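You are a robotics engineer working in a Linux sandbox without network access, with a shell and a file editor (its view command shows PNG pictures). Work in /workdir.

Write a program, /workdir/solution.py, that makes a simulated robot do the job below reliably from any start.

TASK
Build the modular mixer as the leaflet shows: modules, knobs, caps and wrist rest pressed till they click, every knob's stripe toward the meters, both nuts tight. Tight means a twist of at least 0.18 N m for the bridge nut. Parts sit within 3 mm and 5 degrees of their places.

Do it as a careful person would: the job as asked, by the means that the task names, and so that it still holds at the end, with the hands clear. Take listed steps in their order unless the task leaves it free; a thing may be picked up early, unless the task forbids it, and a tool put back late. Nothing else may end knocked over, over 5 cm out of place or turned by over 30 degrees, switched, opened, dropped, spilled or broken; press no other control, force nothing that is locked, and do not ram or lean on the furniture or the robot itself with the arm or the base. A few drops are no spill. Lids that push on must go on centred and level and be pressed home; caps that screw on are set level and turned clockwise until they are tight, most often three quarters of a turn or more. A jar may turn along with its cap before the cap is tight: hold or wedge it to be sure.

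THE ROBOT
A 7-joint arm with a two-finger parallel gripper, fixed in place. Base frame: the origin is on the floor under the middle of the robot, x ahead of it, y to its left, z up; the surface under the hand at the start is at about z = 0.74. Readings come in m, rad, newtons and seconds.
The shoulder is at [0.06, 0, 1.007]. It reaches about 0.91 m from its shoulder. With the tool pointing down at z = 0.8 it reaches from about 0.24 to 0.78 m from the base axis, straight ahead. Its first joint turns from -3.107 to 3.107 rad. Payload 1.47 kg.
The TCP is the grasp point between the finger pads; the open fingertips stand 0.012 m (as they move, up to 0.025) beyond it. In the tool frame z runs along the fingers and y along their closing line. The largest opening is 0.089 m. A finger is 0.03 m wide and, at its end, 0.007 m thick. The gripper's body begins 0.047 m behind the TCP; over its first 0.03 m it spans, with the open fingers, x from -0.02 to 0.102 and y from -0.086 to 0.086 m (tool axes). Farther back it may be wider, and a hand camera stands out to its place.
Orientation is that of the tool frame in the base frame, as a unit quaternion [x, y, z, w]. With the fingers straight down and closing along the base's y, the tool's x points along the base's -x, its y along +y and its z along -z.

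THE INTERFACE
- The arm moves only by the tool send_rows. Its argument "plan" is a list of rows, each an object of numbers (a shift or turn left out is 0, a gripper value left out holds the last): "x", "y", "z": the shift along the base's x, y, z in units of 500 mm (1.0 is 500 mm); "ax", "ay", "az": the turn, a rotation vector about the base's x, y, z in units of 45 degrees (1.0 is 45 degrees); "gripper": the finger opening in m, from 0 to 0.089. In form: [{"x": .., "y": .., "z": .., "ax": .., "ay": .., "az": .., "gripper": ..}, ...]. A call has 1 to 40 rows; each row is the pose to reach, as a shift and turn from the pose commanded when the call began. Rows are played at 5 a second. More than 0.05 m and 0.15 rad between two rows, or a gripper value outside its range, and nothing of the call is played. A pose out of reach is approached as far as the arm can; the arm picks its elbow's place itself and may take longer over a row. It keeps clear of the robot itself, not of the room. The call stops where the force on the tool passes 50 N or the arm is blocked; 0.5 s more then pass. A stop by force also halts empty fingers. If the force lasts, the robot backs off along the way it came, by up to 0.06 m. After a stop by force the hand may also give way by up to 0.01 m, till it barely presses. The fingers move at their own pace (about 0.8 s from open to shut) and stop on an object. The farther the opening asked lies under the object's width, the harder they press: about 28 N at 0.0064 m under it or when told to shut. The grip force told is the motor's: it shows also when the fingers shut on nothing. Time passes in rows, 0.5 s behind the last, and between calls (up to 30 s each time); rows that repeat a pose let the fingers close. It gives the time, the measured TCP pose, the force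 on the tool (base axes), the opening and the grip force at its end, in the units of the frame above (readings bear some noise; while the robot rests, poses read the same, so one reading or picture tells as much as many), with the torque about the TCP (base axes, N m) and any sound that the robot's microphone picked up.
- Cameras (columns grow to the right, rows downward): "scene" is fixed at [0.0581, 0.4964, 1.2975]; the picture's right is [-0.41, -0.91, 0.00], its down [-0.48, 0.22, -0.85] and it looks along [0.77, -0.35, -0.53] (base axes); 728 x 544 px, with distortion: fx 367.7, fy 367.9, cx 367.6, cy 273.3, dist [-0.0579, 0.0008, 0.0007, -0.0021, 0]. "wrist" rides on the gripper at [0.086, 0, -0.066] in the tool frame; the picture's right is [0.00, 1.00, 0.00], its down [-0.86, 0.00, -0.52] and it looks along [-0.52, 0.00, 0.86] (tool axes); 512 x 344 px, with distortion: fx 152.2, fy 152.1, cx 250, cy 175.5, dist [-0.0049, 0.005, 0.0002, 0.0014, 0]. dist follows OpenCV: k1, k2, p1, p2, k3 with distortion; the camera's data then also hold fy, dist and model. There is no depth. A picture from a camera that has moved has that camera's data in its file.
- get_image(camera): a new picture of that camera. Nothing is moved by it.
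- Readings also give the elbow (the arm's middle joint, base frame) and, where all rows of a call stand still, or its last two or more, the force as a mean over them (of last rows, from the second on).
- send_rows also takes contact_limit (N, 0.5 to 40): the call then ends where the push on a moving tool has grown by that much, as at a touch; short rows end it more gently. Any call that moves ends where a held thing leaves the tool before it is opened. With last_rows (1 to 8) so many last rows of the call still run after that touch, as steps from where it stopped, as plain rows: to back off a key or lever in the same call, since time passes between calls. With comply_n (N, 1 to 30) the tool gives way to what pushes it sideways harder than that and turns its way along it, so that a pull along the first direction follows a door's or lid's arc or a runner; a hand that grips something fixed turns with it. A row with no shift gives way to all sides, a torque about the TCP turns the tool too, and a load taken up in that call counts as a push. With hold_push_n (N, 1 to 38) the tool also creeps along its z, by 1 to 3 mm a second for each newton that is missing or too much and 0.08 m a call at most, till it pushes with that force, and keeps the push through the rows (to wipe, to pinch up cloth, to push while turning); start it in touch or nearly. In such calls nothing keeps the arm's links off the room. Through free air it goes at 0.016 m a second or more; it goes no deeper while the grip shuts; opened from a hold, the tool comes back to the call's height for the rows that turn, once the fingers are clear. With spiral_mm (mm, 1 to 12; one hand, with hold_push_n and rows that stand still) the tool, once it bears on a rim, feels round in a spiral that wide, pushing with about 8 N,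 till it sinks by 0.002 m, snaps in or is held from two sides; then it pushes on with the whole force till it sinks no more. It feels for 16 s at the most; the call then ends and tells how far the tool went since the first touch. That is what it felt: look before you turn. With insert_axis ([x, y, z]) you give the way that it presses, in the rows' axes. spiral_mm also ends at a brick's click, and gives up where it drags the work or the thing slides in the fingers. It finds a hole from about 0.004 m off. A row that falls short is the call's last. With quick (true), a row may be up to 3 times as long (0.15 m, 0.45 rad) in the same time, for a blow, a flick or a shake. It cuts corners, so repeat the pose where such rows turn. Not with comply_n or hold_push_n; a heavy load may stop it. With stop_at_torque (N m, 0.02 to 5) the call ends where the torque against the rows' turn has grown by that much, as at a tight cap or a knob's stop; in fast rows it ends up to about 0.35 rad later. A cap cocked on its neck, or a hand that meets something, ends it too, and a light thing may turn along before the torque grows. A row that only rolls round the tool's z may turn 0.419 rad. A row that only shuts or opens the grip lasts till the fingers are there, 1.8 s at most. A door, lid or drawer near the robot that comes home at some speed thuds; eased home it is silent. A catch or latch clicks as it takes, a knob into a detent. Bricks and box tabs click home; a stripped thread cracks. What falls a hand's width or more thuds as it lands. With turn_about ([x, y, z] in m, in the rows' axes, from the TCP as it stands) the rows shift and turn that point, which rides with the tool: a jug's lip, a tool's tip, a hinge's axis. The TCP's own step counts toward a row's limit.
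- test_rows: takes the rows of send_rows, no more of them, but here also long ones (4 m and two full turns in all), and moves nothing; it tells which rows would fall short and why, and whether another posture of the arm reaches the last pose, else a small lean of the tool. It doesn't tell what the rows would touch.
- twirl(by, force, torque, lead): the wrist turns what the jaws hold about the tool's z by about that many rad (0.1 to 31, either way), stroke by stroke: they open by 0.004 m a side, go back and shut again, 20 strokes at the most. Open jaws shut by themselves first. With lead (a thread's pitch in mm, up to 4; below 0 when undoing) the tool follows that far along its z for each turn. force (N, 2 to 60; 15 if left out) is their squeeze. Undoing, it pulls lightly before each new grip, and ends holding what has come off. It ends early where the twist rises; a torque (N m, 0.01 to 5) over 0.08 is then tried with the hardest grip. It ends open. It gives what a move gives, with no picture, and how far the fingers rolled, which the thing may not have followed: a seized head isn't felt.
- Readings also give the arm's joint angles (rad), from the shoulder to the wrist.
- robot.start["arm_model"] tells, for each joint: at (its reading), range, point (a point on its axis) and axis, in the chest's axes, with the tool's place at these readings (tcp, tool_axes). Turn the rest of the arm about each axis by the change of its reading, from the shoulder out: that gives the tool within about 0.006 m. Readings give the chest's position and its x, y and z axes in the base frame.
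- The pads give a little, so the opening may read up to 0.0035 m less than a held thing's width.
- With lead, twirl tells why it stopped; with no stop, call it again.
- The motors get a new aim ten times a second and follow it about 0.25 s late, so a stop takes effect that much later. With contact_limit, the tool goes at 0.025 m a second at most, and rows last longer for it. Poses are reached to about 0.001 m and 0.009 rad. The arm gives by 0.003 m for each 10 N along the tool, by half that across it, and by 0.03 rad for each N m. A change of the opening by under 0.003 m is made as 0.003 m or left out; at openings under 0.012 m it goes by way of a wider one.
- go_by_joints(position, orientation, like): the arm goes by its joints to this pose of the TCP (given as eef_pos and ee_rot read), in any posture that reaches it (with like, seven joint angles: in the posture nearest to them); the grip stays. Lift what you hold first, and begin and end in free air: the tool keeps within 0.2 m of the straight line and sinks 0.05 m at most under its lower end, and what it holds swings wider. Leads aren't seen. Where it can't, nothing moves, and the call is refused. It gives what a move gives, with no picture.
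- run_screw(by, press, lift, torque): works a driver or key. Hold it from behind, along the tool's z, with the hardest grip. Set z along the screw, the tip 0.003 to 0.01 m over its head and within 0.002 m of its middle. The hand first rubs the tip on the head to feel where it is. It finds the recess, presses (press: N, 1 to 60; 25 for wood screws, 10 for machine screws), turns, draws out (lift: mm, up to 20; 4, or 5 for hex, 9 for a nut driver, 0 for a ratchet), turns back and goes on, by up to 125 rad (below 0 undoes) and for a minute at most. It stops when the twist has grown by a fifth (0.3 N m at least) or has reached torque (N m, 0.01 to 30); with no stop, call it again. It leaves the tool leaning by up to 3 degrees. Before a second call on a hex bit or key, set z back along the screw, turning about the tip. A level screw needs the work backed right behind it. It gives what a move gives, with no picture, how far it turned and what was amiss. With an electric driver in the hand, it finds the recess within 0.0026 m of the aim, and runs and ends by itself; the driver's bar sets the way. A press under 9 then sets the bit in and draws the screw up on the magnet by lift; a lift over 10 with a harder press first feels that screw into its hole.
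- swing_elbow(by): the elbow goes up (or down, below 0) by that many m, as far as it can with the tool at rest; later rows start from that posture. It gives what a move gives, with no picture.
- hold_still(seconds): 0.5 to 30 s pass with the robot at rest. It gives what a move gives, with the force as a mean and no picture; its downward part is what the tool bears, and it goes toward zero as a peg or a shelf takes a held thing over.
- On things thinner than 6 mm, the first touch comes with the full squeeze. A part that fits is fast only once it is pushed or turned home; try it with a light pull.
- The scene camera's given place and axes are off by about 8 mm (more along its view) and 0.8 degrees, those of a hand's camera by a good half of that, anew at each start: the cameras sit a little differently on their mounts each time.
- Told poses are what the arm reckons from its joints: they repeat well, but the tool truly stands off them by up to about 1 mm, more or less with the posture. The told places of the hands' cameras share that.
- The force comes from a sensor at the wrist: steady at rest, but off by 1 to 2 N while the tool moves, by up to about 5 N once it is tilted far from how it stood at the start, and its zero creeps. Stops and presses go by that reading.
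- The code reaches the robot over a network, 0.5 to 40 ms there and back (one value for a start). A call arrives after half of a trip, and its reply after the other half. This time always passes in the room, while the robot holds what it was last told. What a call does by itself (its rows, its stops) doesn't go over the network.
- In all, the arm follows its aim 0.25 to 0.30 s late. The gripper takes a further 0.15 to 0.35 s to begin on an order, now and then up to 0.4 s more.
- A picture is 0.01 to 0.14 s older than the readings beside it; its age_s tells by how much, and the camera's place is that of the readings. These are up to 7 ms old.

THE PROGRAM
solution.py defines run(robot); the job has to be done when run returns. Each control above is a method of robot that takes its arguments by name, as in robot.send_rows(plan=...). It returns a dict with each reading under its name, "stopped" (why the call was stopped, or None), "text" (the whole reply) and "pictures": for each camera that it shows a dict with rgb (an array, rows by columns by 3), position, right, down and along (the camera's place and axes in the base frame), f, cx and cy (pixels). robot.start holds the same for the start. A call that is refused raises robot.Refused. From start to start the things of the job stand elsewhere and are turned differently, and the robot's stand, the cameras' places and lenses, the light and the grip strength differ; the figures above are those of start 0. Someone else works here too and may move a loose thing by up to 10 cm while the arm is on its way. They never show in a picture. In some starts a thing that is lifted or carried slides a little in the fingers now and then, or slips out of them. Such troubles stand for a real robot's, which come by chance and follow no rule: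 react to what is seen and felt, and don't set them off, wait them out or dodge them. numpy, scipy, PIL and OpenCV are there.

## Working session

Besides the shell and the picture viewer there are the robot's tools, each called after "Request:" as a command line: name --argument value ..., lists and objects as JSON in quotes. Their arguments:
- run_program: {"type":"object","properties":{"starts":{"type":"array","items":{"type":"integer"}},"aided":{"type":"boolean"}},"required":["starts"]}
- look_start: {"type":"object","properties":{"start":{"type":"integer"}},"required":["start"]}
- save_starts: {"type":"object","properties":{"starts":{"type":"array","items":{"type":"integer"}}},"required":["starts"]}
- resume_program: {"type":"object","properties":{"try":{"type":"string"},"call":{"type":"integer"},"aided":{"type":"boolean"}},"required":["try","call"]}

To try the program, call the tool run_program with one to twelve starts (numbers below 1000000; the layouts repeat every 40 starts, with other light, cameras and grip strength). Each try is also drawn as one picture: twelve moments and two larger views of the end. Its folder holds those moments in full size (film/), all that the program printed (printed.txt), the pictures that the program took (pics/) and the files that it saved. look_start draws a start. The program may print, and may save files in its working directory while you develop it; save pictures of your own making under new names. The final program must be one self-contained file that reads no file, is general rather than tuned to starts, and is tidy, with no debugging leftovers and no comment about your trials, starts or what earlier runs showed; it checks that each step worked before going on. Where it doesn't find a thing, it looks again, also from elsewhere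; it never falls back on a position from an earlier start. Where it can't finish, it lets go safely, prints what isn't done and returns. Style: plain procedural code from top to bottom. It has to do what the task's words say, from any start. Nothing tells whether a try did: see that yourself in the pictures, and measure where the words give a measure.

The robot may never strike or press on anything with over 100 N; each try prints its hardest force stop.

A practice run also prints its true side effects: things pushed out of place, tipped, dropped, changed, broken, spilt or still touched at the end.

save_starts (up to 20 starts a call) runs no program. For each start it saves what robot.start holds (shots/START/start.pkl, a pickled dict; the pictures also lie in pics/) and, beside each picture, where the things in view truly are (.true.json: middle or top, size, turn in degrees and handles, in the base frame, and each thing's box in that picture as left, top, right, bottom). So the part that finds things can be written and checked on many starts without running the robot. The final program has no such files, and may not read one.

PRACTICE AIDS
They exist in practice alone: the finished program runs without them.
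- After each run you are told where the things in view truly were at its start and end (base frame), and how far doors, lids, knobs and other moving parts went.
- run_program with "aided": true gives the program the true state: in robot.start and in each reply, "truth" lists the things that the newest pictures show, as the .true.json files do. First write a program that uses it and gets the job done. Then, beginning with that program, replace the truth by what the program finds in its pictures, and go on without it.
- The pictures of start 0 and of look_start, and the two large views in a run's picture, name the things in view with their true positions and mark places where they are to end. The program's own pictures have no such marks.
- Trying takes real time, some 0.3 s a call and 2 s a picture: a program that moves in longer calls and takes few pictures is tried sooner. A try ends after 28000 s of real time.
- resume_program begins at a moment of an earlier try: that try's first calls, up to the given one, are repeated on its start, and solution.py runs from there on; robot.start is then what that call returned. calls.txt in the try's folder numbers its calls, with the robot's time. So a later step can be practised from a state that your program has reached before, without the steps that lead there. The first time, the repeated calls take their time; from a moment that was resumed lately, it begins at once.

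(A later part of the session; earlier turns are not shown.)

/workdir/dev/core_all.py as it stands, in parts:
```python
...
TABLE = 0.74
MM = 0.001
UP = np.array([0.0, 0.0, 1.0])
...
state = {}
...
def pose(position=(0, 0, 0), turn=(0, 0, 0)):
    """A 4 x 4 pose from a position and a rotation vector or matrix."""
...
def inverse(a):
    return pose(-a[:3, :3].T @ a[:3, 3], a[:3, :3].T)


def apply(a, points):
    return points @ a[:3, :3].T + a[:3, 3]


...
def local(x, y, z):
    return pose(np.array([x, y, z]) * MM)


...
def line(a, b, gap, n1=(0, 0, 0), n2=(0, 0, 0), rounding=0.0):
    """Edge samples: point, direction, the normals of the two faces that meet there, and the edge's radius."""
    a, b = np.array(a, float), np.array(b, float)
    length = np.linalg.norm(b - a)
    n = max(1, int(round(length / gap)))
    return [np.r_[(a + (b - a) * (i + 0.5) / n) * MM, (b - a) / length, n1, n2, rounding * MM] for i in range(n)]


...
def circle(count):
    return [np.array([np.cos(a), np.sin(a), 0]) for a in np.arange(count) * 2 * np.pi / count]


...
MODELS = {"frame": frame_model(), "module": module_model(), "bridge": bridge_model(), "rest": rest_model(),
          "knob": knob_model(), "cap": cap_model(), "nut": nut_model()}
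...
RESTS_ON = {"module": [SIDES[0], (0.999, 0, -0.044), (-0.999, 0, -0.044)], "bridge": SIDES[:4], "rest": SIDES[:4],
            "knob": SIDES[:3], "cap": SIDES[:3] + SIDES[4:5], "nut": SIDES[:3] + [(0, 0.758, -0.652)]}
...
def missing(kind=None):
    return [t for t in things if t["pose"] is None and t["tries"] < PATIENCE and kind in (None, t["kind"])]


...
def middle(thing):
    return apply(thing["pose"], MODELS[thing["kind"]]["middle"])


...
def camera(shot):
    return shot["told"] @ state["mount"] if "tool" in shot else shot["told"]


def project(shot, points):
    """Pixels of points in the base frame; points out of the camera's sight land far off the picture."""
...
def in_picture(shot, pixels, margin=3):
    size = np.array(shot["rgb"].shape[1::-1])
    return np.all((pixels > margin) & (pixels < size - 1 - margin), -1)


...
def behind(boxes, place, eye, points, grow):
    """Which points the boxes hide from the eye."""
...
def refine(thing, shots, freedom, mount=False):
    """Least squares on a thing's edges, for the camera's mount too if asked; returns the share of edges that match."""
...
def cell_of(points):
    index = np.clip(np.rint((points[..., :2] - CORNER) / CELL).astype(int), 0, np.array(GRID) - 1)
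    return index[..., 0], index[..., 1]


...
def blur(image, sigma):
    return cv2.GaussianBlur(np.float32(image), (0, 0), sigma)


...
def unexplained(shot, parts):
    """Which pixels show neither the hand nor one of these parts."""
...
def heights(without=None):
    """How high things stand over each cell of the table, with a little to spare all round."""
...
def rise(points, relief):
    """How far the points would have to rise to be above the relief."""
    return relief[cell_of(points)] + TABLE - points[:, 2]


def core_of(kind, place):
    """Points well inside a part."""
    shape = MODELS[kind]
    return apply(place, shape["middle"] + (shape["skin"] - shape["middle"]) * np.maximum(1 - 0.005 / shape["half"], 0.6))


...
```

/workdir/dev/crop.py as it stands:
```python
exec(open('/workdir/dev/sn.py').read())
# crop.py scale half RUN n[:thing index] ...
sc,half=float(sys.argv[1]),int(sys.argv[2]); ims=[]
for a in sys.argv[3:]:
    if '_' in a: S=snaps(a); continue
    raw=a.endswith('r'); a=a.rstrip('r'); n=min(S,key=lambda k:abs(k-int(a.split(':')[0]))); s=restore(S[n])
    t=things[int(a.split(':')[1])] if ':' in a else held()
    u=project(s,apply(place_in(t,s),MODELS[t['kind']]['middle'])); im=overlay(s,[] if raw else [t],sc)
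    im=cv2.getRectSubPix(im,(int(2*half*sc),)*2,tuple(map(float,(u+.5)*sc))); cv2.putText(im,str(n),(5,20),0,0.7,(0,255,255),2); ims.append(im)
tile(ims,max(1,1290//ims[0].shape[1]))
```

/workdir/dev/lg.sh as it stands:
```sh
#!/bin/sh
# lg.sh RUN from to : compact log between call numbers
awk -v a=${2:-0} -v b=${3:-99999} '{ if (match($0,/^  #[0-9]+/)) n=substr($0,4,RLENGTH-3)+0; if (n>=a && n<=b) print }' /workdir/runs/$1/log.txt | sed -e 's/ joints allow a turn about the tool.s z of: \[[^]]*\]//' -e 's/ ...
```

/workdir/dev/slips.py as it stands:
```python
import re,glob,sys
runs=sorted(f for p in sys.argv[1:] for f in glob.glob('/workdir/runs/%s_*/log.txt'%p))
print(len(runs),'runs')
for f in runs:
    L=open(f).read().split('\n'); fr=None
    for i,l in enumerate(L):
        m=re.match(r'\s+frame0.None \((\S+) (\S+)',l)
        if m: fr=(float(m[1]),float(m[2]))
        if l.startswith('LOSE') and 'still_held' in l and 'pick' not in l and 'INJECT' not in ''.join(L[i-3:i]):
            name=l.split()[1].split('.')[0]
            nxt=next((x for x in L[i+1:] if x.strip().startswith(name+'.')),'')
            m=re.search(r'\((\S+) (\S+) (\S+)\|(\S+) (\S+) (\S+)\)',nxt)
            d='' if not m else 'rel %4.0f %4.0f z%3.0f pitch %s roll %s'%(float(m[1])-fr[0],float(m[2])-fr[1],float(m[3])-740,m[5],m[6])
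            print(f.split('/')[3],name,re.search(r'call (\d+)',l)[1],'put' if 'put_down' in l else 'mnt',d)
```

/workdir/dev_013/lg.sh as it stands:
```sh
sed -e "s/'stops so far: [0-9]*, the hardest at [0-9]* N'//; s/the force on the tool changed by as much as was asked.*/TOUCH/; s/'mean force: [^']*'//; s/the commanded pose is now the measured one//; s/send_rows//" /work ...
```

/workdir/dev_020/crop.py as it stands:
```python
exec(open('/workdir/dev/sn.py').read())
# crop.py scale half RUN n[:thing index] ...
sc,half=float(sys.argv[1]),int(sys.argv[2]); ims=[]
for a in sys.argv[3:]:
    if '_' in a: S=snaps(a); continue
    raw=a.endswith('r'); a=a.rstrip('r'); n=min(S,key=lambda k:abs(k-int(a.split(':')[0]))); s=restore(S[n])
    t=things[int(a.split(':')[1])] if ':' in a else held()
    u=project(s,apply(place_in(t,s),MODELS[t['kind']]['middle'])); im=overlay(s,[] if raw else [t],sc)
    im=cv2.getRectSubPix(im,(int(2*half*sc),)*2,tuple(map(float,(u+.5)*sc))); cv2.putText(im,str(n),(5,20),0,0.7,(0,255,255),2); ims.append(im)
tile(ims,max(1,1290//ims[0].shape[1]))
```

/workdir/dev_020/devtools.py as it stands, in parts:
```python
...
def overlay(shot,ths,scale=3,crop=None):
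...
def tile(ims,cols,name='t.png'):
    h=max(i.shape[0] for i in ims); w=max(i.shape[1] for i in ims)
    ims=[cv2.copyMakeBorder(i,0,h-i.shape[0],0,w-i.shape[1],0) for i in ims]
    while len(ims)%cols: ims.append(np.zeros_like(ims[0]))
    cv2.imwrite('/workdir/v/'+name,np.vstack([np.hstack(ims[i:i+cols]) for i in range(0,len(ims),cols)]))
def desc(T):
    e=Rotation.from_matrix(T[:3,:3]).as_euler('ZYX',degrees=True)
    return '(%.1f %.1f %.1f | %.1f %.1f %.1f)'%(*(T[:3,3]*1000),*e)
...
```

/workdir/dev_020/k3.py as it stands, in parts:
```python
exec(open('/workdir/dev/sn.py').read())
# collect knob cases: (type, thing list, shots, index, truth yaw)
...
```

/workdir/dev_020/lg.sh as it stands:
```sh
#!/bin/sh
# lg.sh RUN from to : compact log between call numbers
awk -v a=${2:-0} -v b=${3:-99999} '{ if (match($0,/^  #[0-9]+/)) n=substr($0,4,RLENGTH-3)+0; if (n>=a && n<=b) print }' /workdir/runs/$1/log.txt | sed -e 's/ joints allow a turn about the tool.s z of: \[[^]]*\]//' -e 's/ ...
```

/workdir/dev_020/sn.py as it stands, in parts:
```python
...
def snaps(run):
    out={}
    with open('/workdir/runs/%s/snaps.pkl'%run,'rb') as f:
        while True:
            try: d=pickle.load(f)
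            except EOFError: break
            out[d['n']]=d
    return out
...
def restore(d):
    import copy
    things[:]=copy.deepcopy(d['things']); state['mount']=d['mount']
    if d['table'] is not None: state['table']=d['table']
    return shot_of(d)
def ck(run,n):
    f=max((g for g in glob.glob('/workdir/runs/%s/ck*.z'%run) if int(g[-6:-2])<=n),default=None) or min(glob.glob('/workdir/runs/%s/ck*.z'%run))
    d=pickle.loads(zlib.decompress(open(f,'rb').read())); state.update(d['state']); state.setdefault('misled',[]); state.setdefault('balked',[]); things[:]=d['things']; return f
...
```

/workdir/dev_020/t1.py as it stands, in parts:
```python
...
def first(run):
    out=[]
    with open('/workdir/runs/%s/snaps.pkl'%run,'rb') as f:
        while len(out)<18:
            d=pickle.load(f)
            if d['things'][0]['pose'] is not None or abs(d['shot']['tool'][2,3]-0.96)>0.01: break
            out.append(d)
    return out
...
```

View /workdir/v/t.png

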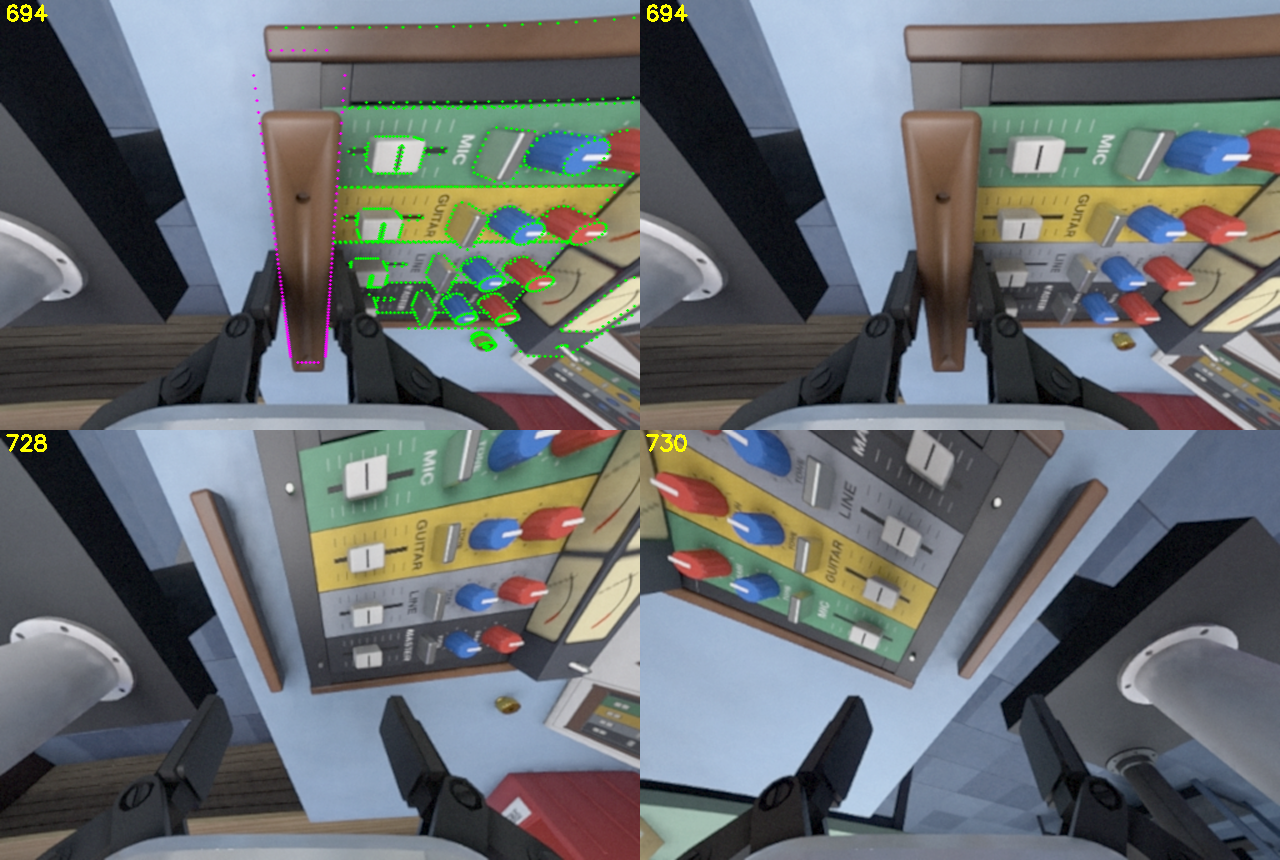

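```bash
cd /workdir; export OMP_NUM_THREADS=1; sh dev/lg.sh 024_start208 520 600 140 | grep "^confirm.*cap13" | cut -c1-100; sh dev/lg.sh 024_start204 570 605 140 | grep "^confirm" | cut -c1-100; python3 dev/crop.py 5 25 024_start208 524:13r 526:13r 538:13r 540:13r 572:13r 574:13r 576:13r 578:13r 590:13r 592:13r
```

```text
confirm @524 cap13.white True 0.59 (521.2 -120.8 748.0|90.0 90.0 0.0) moved 0.0 ERR[0.2 0.2 -0.0|-21
confirm @526 cap13.white True 0.78 (521.2 -121.4 748.0|91.0 90.0 0.0) moved 0.6 ERR[0.0 -0.4 -0.0|-2
confirm @538 cap13.white True 0.67 (519.4 -116.7 756.0|88.6 -0.0 -180.0) moved 0.0 ERR[-0.6 0.3 -0.0
confirm @540 cap13.white True 0.71 (519.7 -116.6 756.0|86.7 -0.0 -180.0) moved 0.3 ERR[-0.3 0.4 -0.0
confirm @552 cap13.white False 0.40 None  
confirm @562 cap13.white False 0.27 None  
confirm @572 cap13.white True 0.52 (518.6 -112.0 752.0|109.1 -0.0 -90.0) moved 0.1 ERR[0.1 0.3 -0.0|
confirm @578 cap13.white True 0.63 (518.3 -111.9 752.0|110.7 -0.0 -90.0) moved 0.0 ERR[-0.2 0.3 -0.0
confirm @580 cap13.white True 0.78 (518.4 -112.0 752.0|110.3 -0.0 -90.0) moved 0.1 ERR[-0.1 0.3 -0.0
confirm @592 cap13.white True 0.73 (520.8 -113.5 756.0|-171.8 -0.0 -180.0) moved 0.0 ERR[-0.2 0.5 -0
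confirm @594 cap13.white True 0.81 (520.7 -113.5 756.0|-170.2 0.0 -180.0) moved 0.1 ERR[-0.3 0.5 -0.
confirm @571 bridge17.None True 0.61 (642.2 122.4 811.3|-86.9 1.2 71.8) moved 0.7 ERR[1.9 -1.5 -1.0|
confirm @583 bridge17.None True 0.69 (542.8 311.2 757.8|12.1 -0.0 90.0) moved 0.5 ERR[1.0 -0.5 -0.2|
confirm @585 bridge17.None True 0.74 (541.9 310.7 757.8|12.2 -0.0 90.0) moved 1.0 ERR[0.1 -1.0 -0.2|
confirm @597 bridge17.None True 0.79 (519.0 333.3 770.0|-167.8 0.0 -180.0) moved 0.1 ERR[1.0 -0.7 -0
confirm @599 bridge17.None True 0.85 (517.7 332.9 770.0|-167.7 0.0 -180.0) moved 1.4 ERR[-0.3 -1.1 -Traceback (most recent call last):
  File "/workdir/dev/crop.py", line 8, in <module>
    u=project(s,apply(place_in(t,s),MODELS[t['kind']]['middle'])); im=overlay(s,[] if raw else [t],sc)
                ~~~~~^^^^^^^^^^^^^^^^^^^^^^^^^^^^^^^^^^^^^^^^^^^
  File "<string>", line 37, in apply
TypeError: 'NoneType' object is not subscriptable
```

View /workdir/v/t.png

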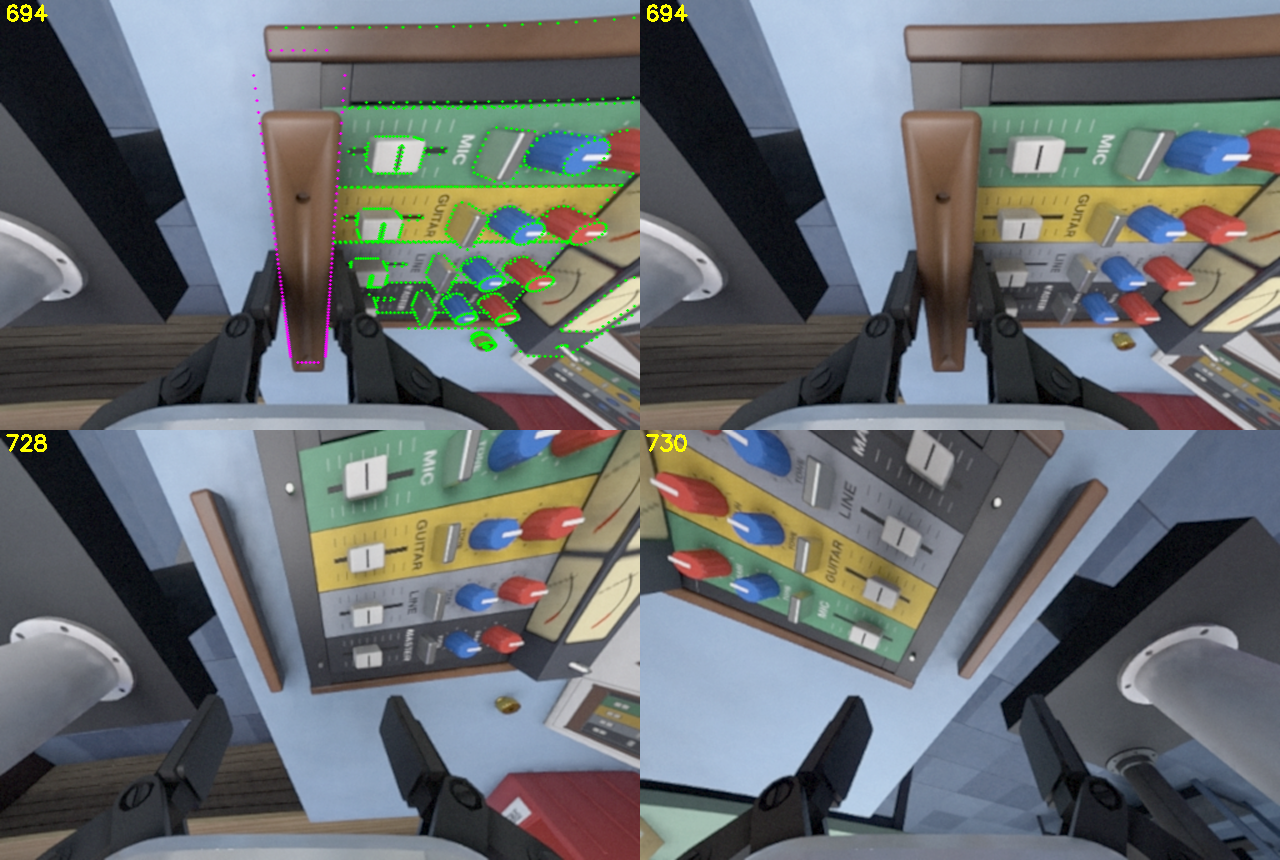

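```bash
cd /workdir; export OMP_NUM_THREADS=1; cat > dev/cropat.py <<'E'
exec(open('/workdir/dev/sn.py').read())
# cropat.py scale half RUN @x,y,z n n ...   (mm)
sc,half=float(sys.argv[1]),int(sys.argv[2]); ims=[]
for a in sys.argv[3:]:
    if '_' in a: S=snaps(a); continue
    if a[0]=='@': P=np.array(eval(a[1:]))*MM; continue
    n=min(S,key=lambda k:abs(k-int(a))); s=restore(S[n])
    u=project(s,P); im=overlay(s,[],sc)
    im=cv2.getRectSubPix(im,(int(2*half*sc),)*2,tuple(map(float,(u+.5)*sc))); cv2.putText(im,str(n),(5,20),0,0.7,(0,255,255),2); ims.append(im)
tile(ims,max(1,1290//ims[0].shape[1]))
E
python3 dev/cropat.py 5 25 024_start208 @518,-112,750 522 524 526 536 538 570 572 576 578 580
```

```text
(no output)
```

View /workdir/v/t.png

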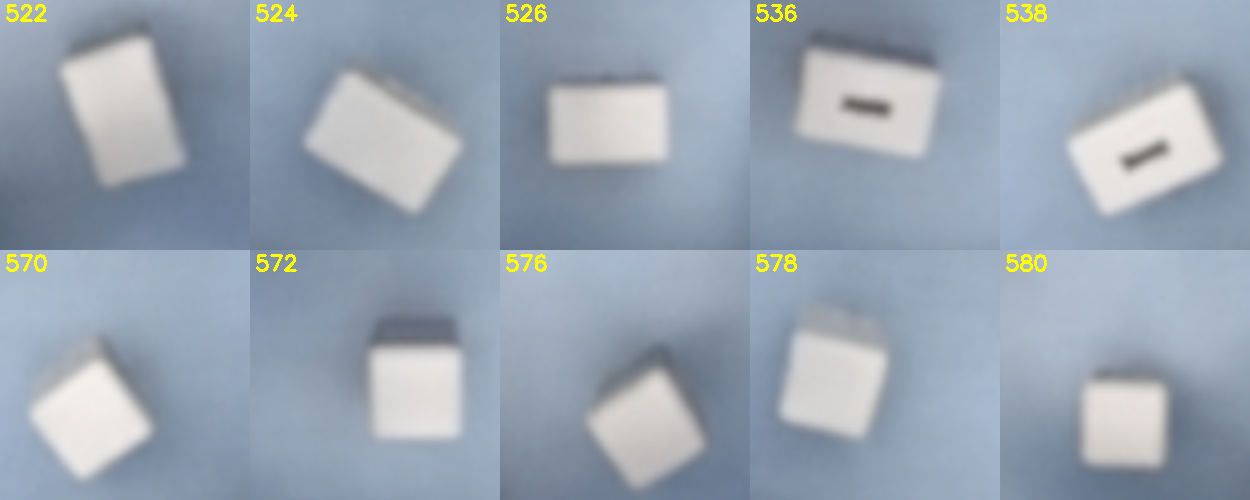

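```bash
cd /workdir; export OMP_NUM_THREADS=1
F='^#\|^above\|^lined\|^FEED\|^PRESS\|^frame\|^grip\|^ADVANCE'; sh dev/lg.sh 024_start200 450 540 140 | grep -v "$F" | sed -n '/INJECT/,$p' | head -12;  python3 dev/cropat.py 3 70 024_start200 @565,147,793 459 461 463
```

```text
INJECT drop cap15.white (20.1 0.8 76.1|176.9 0.1 0.0)
LOSE cap15.white (550.7 151.2 816.1|2.6 0.1 0.0) call 455 by ['advance', 'mount', 'line_up', 'still_held']
RECOVER ['cap15.white'] call 457
FOUND 11s mount (4.2 0.0 -8.6|0.1 -0.1 0.3) missing []
cap15.white (559.1 152.5 792.7|-164.3 84.5 -117.9) ERR[-0.4 -0.3 -0.7|-32.3] tilt 90 fade
confirm @467 cap15.white True 0.74 (559.5 152.3 791.6|-115.2 87.3 -69.2) moved 0.1 ERR[0.1 -0.5 -1.2|16.8] tilt 90 fade
inspect cap15.white (559.5 152.3 791.6|-115.2 87.3 -69.2) ERR[0.1 -0.5 -1.2|16.8] tilt 90 fade
confirm @471 cap15.white True 0.69 (559.4 152.4 791.1|-46.0 90.0 0.0) moved 0.0 ERR[-0.0 -0.3 -1.9|-105.4] tilt 90 fade
inspect cap15.white (559.4 152.4 791.1|-46.0 90.0 0.0) ERR[-0.0 -0.3 -1.9|-105.4] tilt 90 fade
PLAN none cap15.white
CLEAR None
confirm @475 cap15.white True 0.71 (559.4 152.3 791.9|-133.5 86.3 -87.3) moved 0.1 ERR[-0.1 -0.5 -1.1|-1.5] tilt 90 fade
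```

View /workdir/v/t.png

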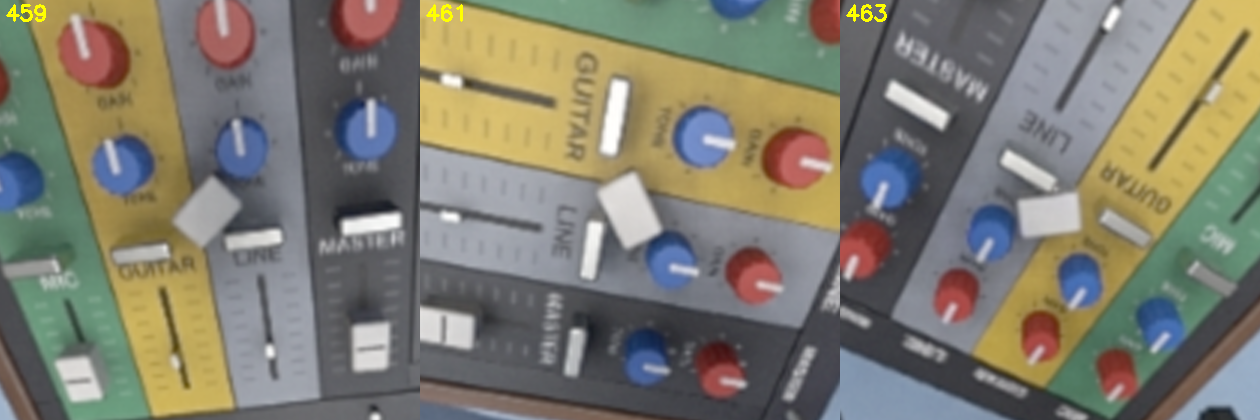

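```bash
cd /workdir; cat dev/load.py dev/q1.py; grep -n "^def " dev/devtools.py; python3 -c "
import cv2; print(cv2.__version__, hasattr(cv2,'createLineSegmentDetector'))"; for k in 200 201 202 203 204 205 206 207 208 209 210 211; do echo -n "$k: "; grep -A8 "^INJECT drop \(mod\|bri\|res\)" runs/024_start$k/log.txt | grep "^RECOVER" | sed "s/RECOVER //; s/ call//" | tr '\n' ' '; echo; done
```

```text
import pickle,sys,glob,time
exec(''.join(open('/workdir/dev/'+f).read() for f in FILES))
exec(open('/workdir/dev/sn.py').read())
# q1.py RUN:n,n,n[:idx] ... : offline find of what is missing at these pictures
ims=[]
adopt0=adopt
def adopt(trials,least):
    adopt0(trials,least)
    if trials: print('   adopt',least,len(trials),' | '.join('%s %.2f %s'%(t['kind'][:3],t['merit'],desc(t['pose'])) for t in sorted(trials,key=lambda t:-t['merit'])[:2]))
for a in sys.argv[1:]:
    run,ns,*idx=a.split(':'); S=snaps(run); ns=[int(n) for n in ns.split(',')]; ck(run,ns[0]); state['misled']=[]
    shots=[restore(S[n]) for n in ns]
    for i in idx: things[int(i)]['pose']=None
    lost=missing()
    for t in lost: t['last seen']=0
    t0=time.time(); find(shots); print(a,'%.0fs'%(time.time()-t0))
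    for t in lost:
        if t['pose'] is None: print('  NOT FOUND',t['kind']); continue
        c=[u for u in S[ns[-1]]['truth'] if t['kind'] in u['name']]; m=middle(t)
        u=min(c,key=lambda u:np.linalg.norm(u['centre']-m)) if c else None
        print('  ',t['kind'],desc(t['pose']),u and (((m-u['centre'])*1e3).round(1),u['yaw'],u['tilt']))
    ims+=[overlay(s,lost,0.85) for s in shots[:3]]
tile(ims,3)
2:def overlay(shot,ths,scale=3,crop=None):
15:def tile(ims,cols,name='t.png'):
20:def desc(T):
24:def edge_report(pairs,radius=1.2,minn=15):
4.12.0 True
200: ['module2.guitar'] 52 
201: ['module1.master'] 95 ['bridge17.None'] 499 ['rest18.None'] 599 
202: ['module1.master'] 46 
203: ['module4.line'] 113 
204: ['module4.mic'] 80 ['bridge17.None'] 467 
205: ['module3.line'] 125 ['bridge17.None'] 555 
206: ['module2.guitar'] 99 
207: ['module2.master'] 68 
208: ['module3.mic'] 102 
209: ['module4.mic'] 160 ['bridge17.None'] 526 ['rest18.None'] 630 
210: ['module1.master'] 67 ['bridge17.None'] 577 ['rest18.None'] 655 
211: ['module1.guitar'] 45 
```

```bash
cd /workdir; export OMP_NUM_THREADS=1; cat > dev/new_fallen.py <<'E'


# ---------------------------------------------------------------- long parts that have fallen onto something

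def edge_maps(shot):
    """For eight directions across, how plainly an edge runs through or next to each pixel."""
    if "edges" not in shot:
        gy, gx = np.gradient(np.log(blur(shot["rgb"], 0.7) + 25), axis=(0, 1))
        steps = [1.5 * np.linalg.norm(gx * x + gy * y, axis=2) for x, y, _ in circle(16)[:8]]
        steps = [np.float32(np.maximum(step - 0.7 * other, 0)) for step, other in zip(steps, np.roll(steps, 4, 0))]
        shot["edges"] = np.array([blur(cv2.dilate(s / (s + 0.15), np.ones((2, 2))), 0.6) for s in steps]) * (unexplained(shot, []) > 0.9)
    return shot["edges"]


def edge_match(shot, points, ways):
    """How plainly the picture shows an edge at each of these points, running that way."""
    at = project(shot, points)
    along, seen = project(shot, points + MM * ways) - at, in_picture(shot, at)
    across = np.rint(np.arctan2(along[..., 0], -along[..., 1]) * 8 / np.pi).astype(int) % 8
    at = np.rint(at).astype(int) * seen[..., None]
    return edge_maps(shot)[across, at[..., 1], at[..., 0]] * seen


def rays(shot, pixels):
    """The directions, in the base frame, in which the camera sees these pixels."""
    flat_on = cv2.undistortPoints(np.float64(pixels).reshape(-1, 1, 2), shot["k"], shot["dist"])[:, 0]
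    return (np.c_[flat_on, np.ones(len(flat_on))] @ camera(shot)[:3, :3].T).reshape(pixels.shape[:-1] + (3,))


def lines_in_the_air(shots, count):
    """Long straight edges that stand above all that is known, each as its two ends, the plainest first."""
    sights, found, relief = [], [], heights()
    for shot in shots:
        layers = np.uint8(np.clip(95 * np.log(shot["rgb"] / 18 + 1), 0, 255))
        ends = np.vstack([cv2.createLineSegmentDetector().detect(layers[..., i].copy())[0] for i in (0, 2)]).reshape(-1, 2, 2)
        sights.append((camera(shot)[:3, 3], rays(shot, ends[np.linalg.norm(ends[:, 0] - ends[:, 1], axis=1) > 30])))
    for (eye, own), (other_eye, others) in permutations(sights, 2):
        normals = np.cross(others[:, 0], others[:, 1])
        found.append((eye + own[:, None] * ((normals @ (other_eye - eye))[:, None] / np.einsum("iek,jk->ije", own, normals))[..., None]).reshape(-1, 2, 3))
    ends = np.vstack(found)
    length = np.linalg.norm(ends[:, 1] - ends[:, 0], axis=1)
    ends = ends[(length > 0.05) & (length < 0.215) & np.all(np.abs(ends[..., 2] - TABLE - 0.1) < 0.11, 1)]
    points = np.linspace(ends[:, 0], ends[:, 1], 16, axis=1)
    clear = np.median(points[..., 2] - TABLE - relief[cell_of(points)], 1)
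    keep = (clear > 0.0025) & (clear < 0.11) & np.all(state["top"][cell_of(points)] & (state["tall"][cell_of(points)] == 0), 1)
    ends, points, lines = ends[keep], points[keep], []
    way = ends[:, 1:] - ends[:, :1]
    length = np.linalg.norm(way[:, 0], axis=1)
    plain = np.sort([edge_match(shot, points, way / length[:, None, None]).mean(1) for shot in shots], 0)[-3:]
    for index in np.argsort(-(plain[0] + plain.mean(0)) * np.sqrt(length)):
        if len(lines) < count and all(np.linalg.norm(np.cross(ends[index] - a, b - a), axis=1).max() > 0.004 * np.linalg.norm(b - a) for a, b in lines):
            lines.append(ends[index])
    return lines


def rate(kind, places, shots):
    """How well the edges of a part in each of many poses match the pictures."""
    shape, total, count = MODELS[kind], 0.0, 0.0
    edges = shape["edges"][::len(shape["edges"]) // 150 + 1]
    sides = np.array([v / np.linalg.norm(v) for v in product(np.arange(-2.5, 3), repeat=3)])
    shown = np.array([~behind(shape["hides"], np.eye(4), shape["middle"] + 0.25 * side, edges[:, :3], -0.0007) for side in sides])
    points, ways = (np.einsum("nij,kj->nki", places[:, :3, :3], v) for v in (edges[:, :3], edges[:, 3:6]))
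    points += places[:, None, :3, 3]
    for shot in shots:
        toward = np.einsum("nij,ni->nj", places[:, :3, :3], camera(shot)[:3, 3] - points.mean(1))
        seen = shown[np.argmax(toward @ sides.T, 1)]
        total, count = total + np.sum(seen * (edge_match(shot, points, ways) - 0.2), 1), count + seen.sum(1)
    return total / np.sqrt(count * len(edges) * len(shots))


def fallen_trials(kind, shots):
    """Fits of a long part in any pose: each of its long edges is laid on each line in the air, rolled and slid."""
    shape, relief, found = MODELS[kind], heights(), []
    long = np.eye(3)[shape["half"].argmax()]
    square = np.array([np.cross(long, UP), long, UP]).T
    edges = np.unique([c - c * long for box in shape["boxes"] if np.diff(box)[::2] @ long > 0.1 for c in product(*box.reshape(3, 2))], axis=0)
    hung = np.array([pose(turn=(0, roll, 0)) @ pose(turn=UP * end) @ inverse(pose(edge, square))
                     for edge in edges for end in (0, np.pi) for roll in np.radians(np.arange(0, 360, 6))])
    slides = np.array([local(0, y, 0) for y in range(-75, 76, 3)])
    for a, b in lines_in_the_air(shots, 12):
        way = (b - a) / np.linalg.norm(b - a)
        across = np.cross(way, UP + MM) / np.linalg.norm(np.cross(way, UP + MM))
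        on_line = pose((a + b) / 2, np.column_stack([across, way, np.cross(across, way)]))
        core = np.einsum("nij,kj->nki", (on_line @ hung)[:, :3], np.c_[core_of(kind, np.eye(4)), np.ones(len(shape["skin"]))][::12])
        free = hung[np.mean(relief[cell_of(core)] + TABLE - core[..., 2] > 0.002, 1) < 0.25]
        if len(free):
            best = free[np.argsort(-rate(kind, on_line @ free, shots))[:16]]
            places = (on_line @ slides[:, None] @ best).reshape(-1, 4, 4)
            rates = rate(kind, places, shots).reshape(len(slides), -1)
            found += [(rates[i, j], places[i * len(best) + j]) for j, i in enumerate(rates.argmax(0))]
    return found
E
cat > dev/q2.py <<'E'
exec(open('/workdir/dev/sn.py').read())
from itertools import permutations
exec(open('/workdir/dev/new_fallen.py').read())
ims=[]
for a in sys.argv[1:]:
    k,n=a.split(':'); run='024_start'+k; S=snaps(run); ck(run,int(n)); ns=[m for m in sorted(S) if m>int(n)][:3]
    shots=[restore(S[m]) for m in ns]; t=missing()[0]; kind=t['kind']
    t0=time.time(); L=lines_in_the_air(shots,12); t1=time.time(); found=sorted(fallen_trials(kind,shots),key=lambda f:-f[0]); t2=time.time()
    c=[u for u in S[ns[-1]]['truth'] if kind in u['name']]
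    print(a,kind,'%.1fs %.1fs'%(t1-t0,t2-t1))
    out=[]
    for r,P in found[:8]:
        tr={'kind':kind,'pose':P}; m=refine(tr,shots,(0.003,0.003,0.003,0.08,0.08,0.08)); out.append((m,r,tr))
    for m,r,tr in sorted(out,key=lambda o:-o[0])[:2]:
        mid=middle(tr); u=min(c,key=lambda u:np.linalg.norm(u['centre']-mid)) if c else None
        print('   rate %.2f match %.2f'%(r,m),desc(tr['pose']),u and (((mid-u['centre'])*1e3).round(0),u['yaw'],u['tilt']),'gap %.0f'%(1e3*rise(apply(tr['pose'],MODELS[kind]['skin']),heights()).max()))
    im=overlay(shots[1],[max(out,key=lambda o:o[0])[2]],0.85)
    for i,(p,q) in enumerate(L):
        u=np.int32((project(shots[1],np.array([p,q]))+.5)*0.85); cv2.line(im,tuple(map(int,u[0])),tuple(map(int,u[1])),(0,255,255) if i<4 else (0,0,255),1)
    ims.append(im)
tile(ims,3)
E
python3 dev/q2.py 202:46 203:113 206:99 207:68 211:45 204:467 205:555 209:526 210:577
```

```text
202:46 module 0.5s 2.5s
   rate 0.25 match 0.67 (641.9 51.5 776.3 | -95.2 -35.6 7.9) (array([-0.,  1.,  0.]), -95.0, 36) gap 3
   rate 0.22 match 0.58 (642.2 51.6 776.5 | -96.1 -35.5 9.2) (array([-1.,  1.,  0.]), -95.0, 36) gap 4
203:113 module 0.3s 2.5s
   rate 0.23 match 0.59 (478.2 81.1 776.9 | -168.9 0.9 27.2) (array([-1., -0.,  1.]), -169.0, 27) gap -0
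   rate 0.20 match 0.59 (478.2 81.1 776.8 | -168.9 0.9 27.1) (array([-1., -0.,  1.]), -169.0, 27) gap -1
206:99 module 0.4s 2.4s
   rate 0.27 match 0.48 (468.4 145.3 795.5 | 89.7 -8.0 178.3) (array([-1.,  4., -1.]), 90.0, 180) gap 2
   rate 0.27 match 0.48 (468.5 145.4 794.8 | 89.7 -8.1 178.3) (array([-1.,  4., -1.]), 90.0, 180) gap 3
207:68 module 0.4s 2.5s
   rate 0.25 match 0.63 (554.6 -85.7 814.1 | 76.1 44.3 166.0) (array([-0.,  0.,  0.]), 76.0, 134) gap 3
   rate 0.26 match 0.63 (554.5 -86.1 814.9 | 76.5 42.7 166.3) (array([-0.,  0.,  1.]), 76.0, 134) gap 2
211:45 module 0.4s 2.6s
   rate 0.35 match 0.83 (493.1 154.6 776.1 | -82.4 34.5 7.4) (array([-0.,  0.,  0.]), -82.0, 35) gap 2
   rate 0.36 match 0.83 (493.1 154.6 776.1 | -82.4 34.5 7.4) (array([-0.,  0.,  0.]), -82.0, 35) gap 2
204:467 bridge 0.4s 1.5s
   rate 0.35 match 0.83 (639.7 122.5 810.6 | -87.7 0.1 65.9) (array([-0., -1., -0.]), -88.0, 65) gap 4
   rate 0.28 match 0.81 (612.4 121.0 822.4 | -87.7 0.3 -113.4) (array([ 0., -1., -1.]), -88.0, 65) gap 9
205:555 bridge 0.4s 1.6s
   rate 0.20 match 0.47 (552.9 -85.9 761.4 | -164.0 65.3 -25.1) (array([ -9., -39., -67.]), -41.0, 13) gap 121
   rate 0.22 match 0.44 (565.0 -83.5 784.8 | 16.1 -65.4 22.4) (array([  2., -36., -43.]), -41.0, 13) gap 98
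209:526 bridge 0.4s 1.6s
   rate 0.42 match 0.81 (416.7 24.6 797.2 | 110.6 -6.1 -30.6) (array([-1.,  1., -1.]), 111.0, 31) gap 15
   rate 0.38 match 0.81 (416.7 24.7 797.2 | 110.6 -6.1 -30.7) (array([-1.,  1., -1.]), 111.0, 31) gap 15
210:577 bridge 0.4s 1.5s
   rate 0.26 match 0.64 (560.7 -154.5 786.1 | -45.8 13.8 100.5) (array([-0., -0., -1.]), -46.0, 102) gap 1
   rate 0.27 match 0.62 (560.6 -154.5 786.0 | 134.2 -13.8 -100.7) (array([-0., -0., -1.]), -46.0, 102) gap 1
```

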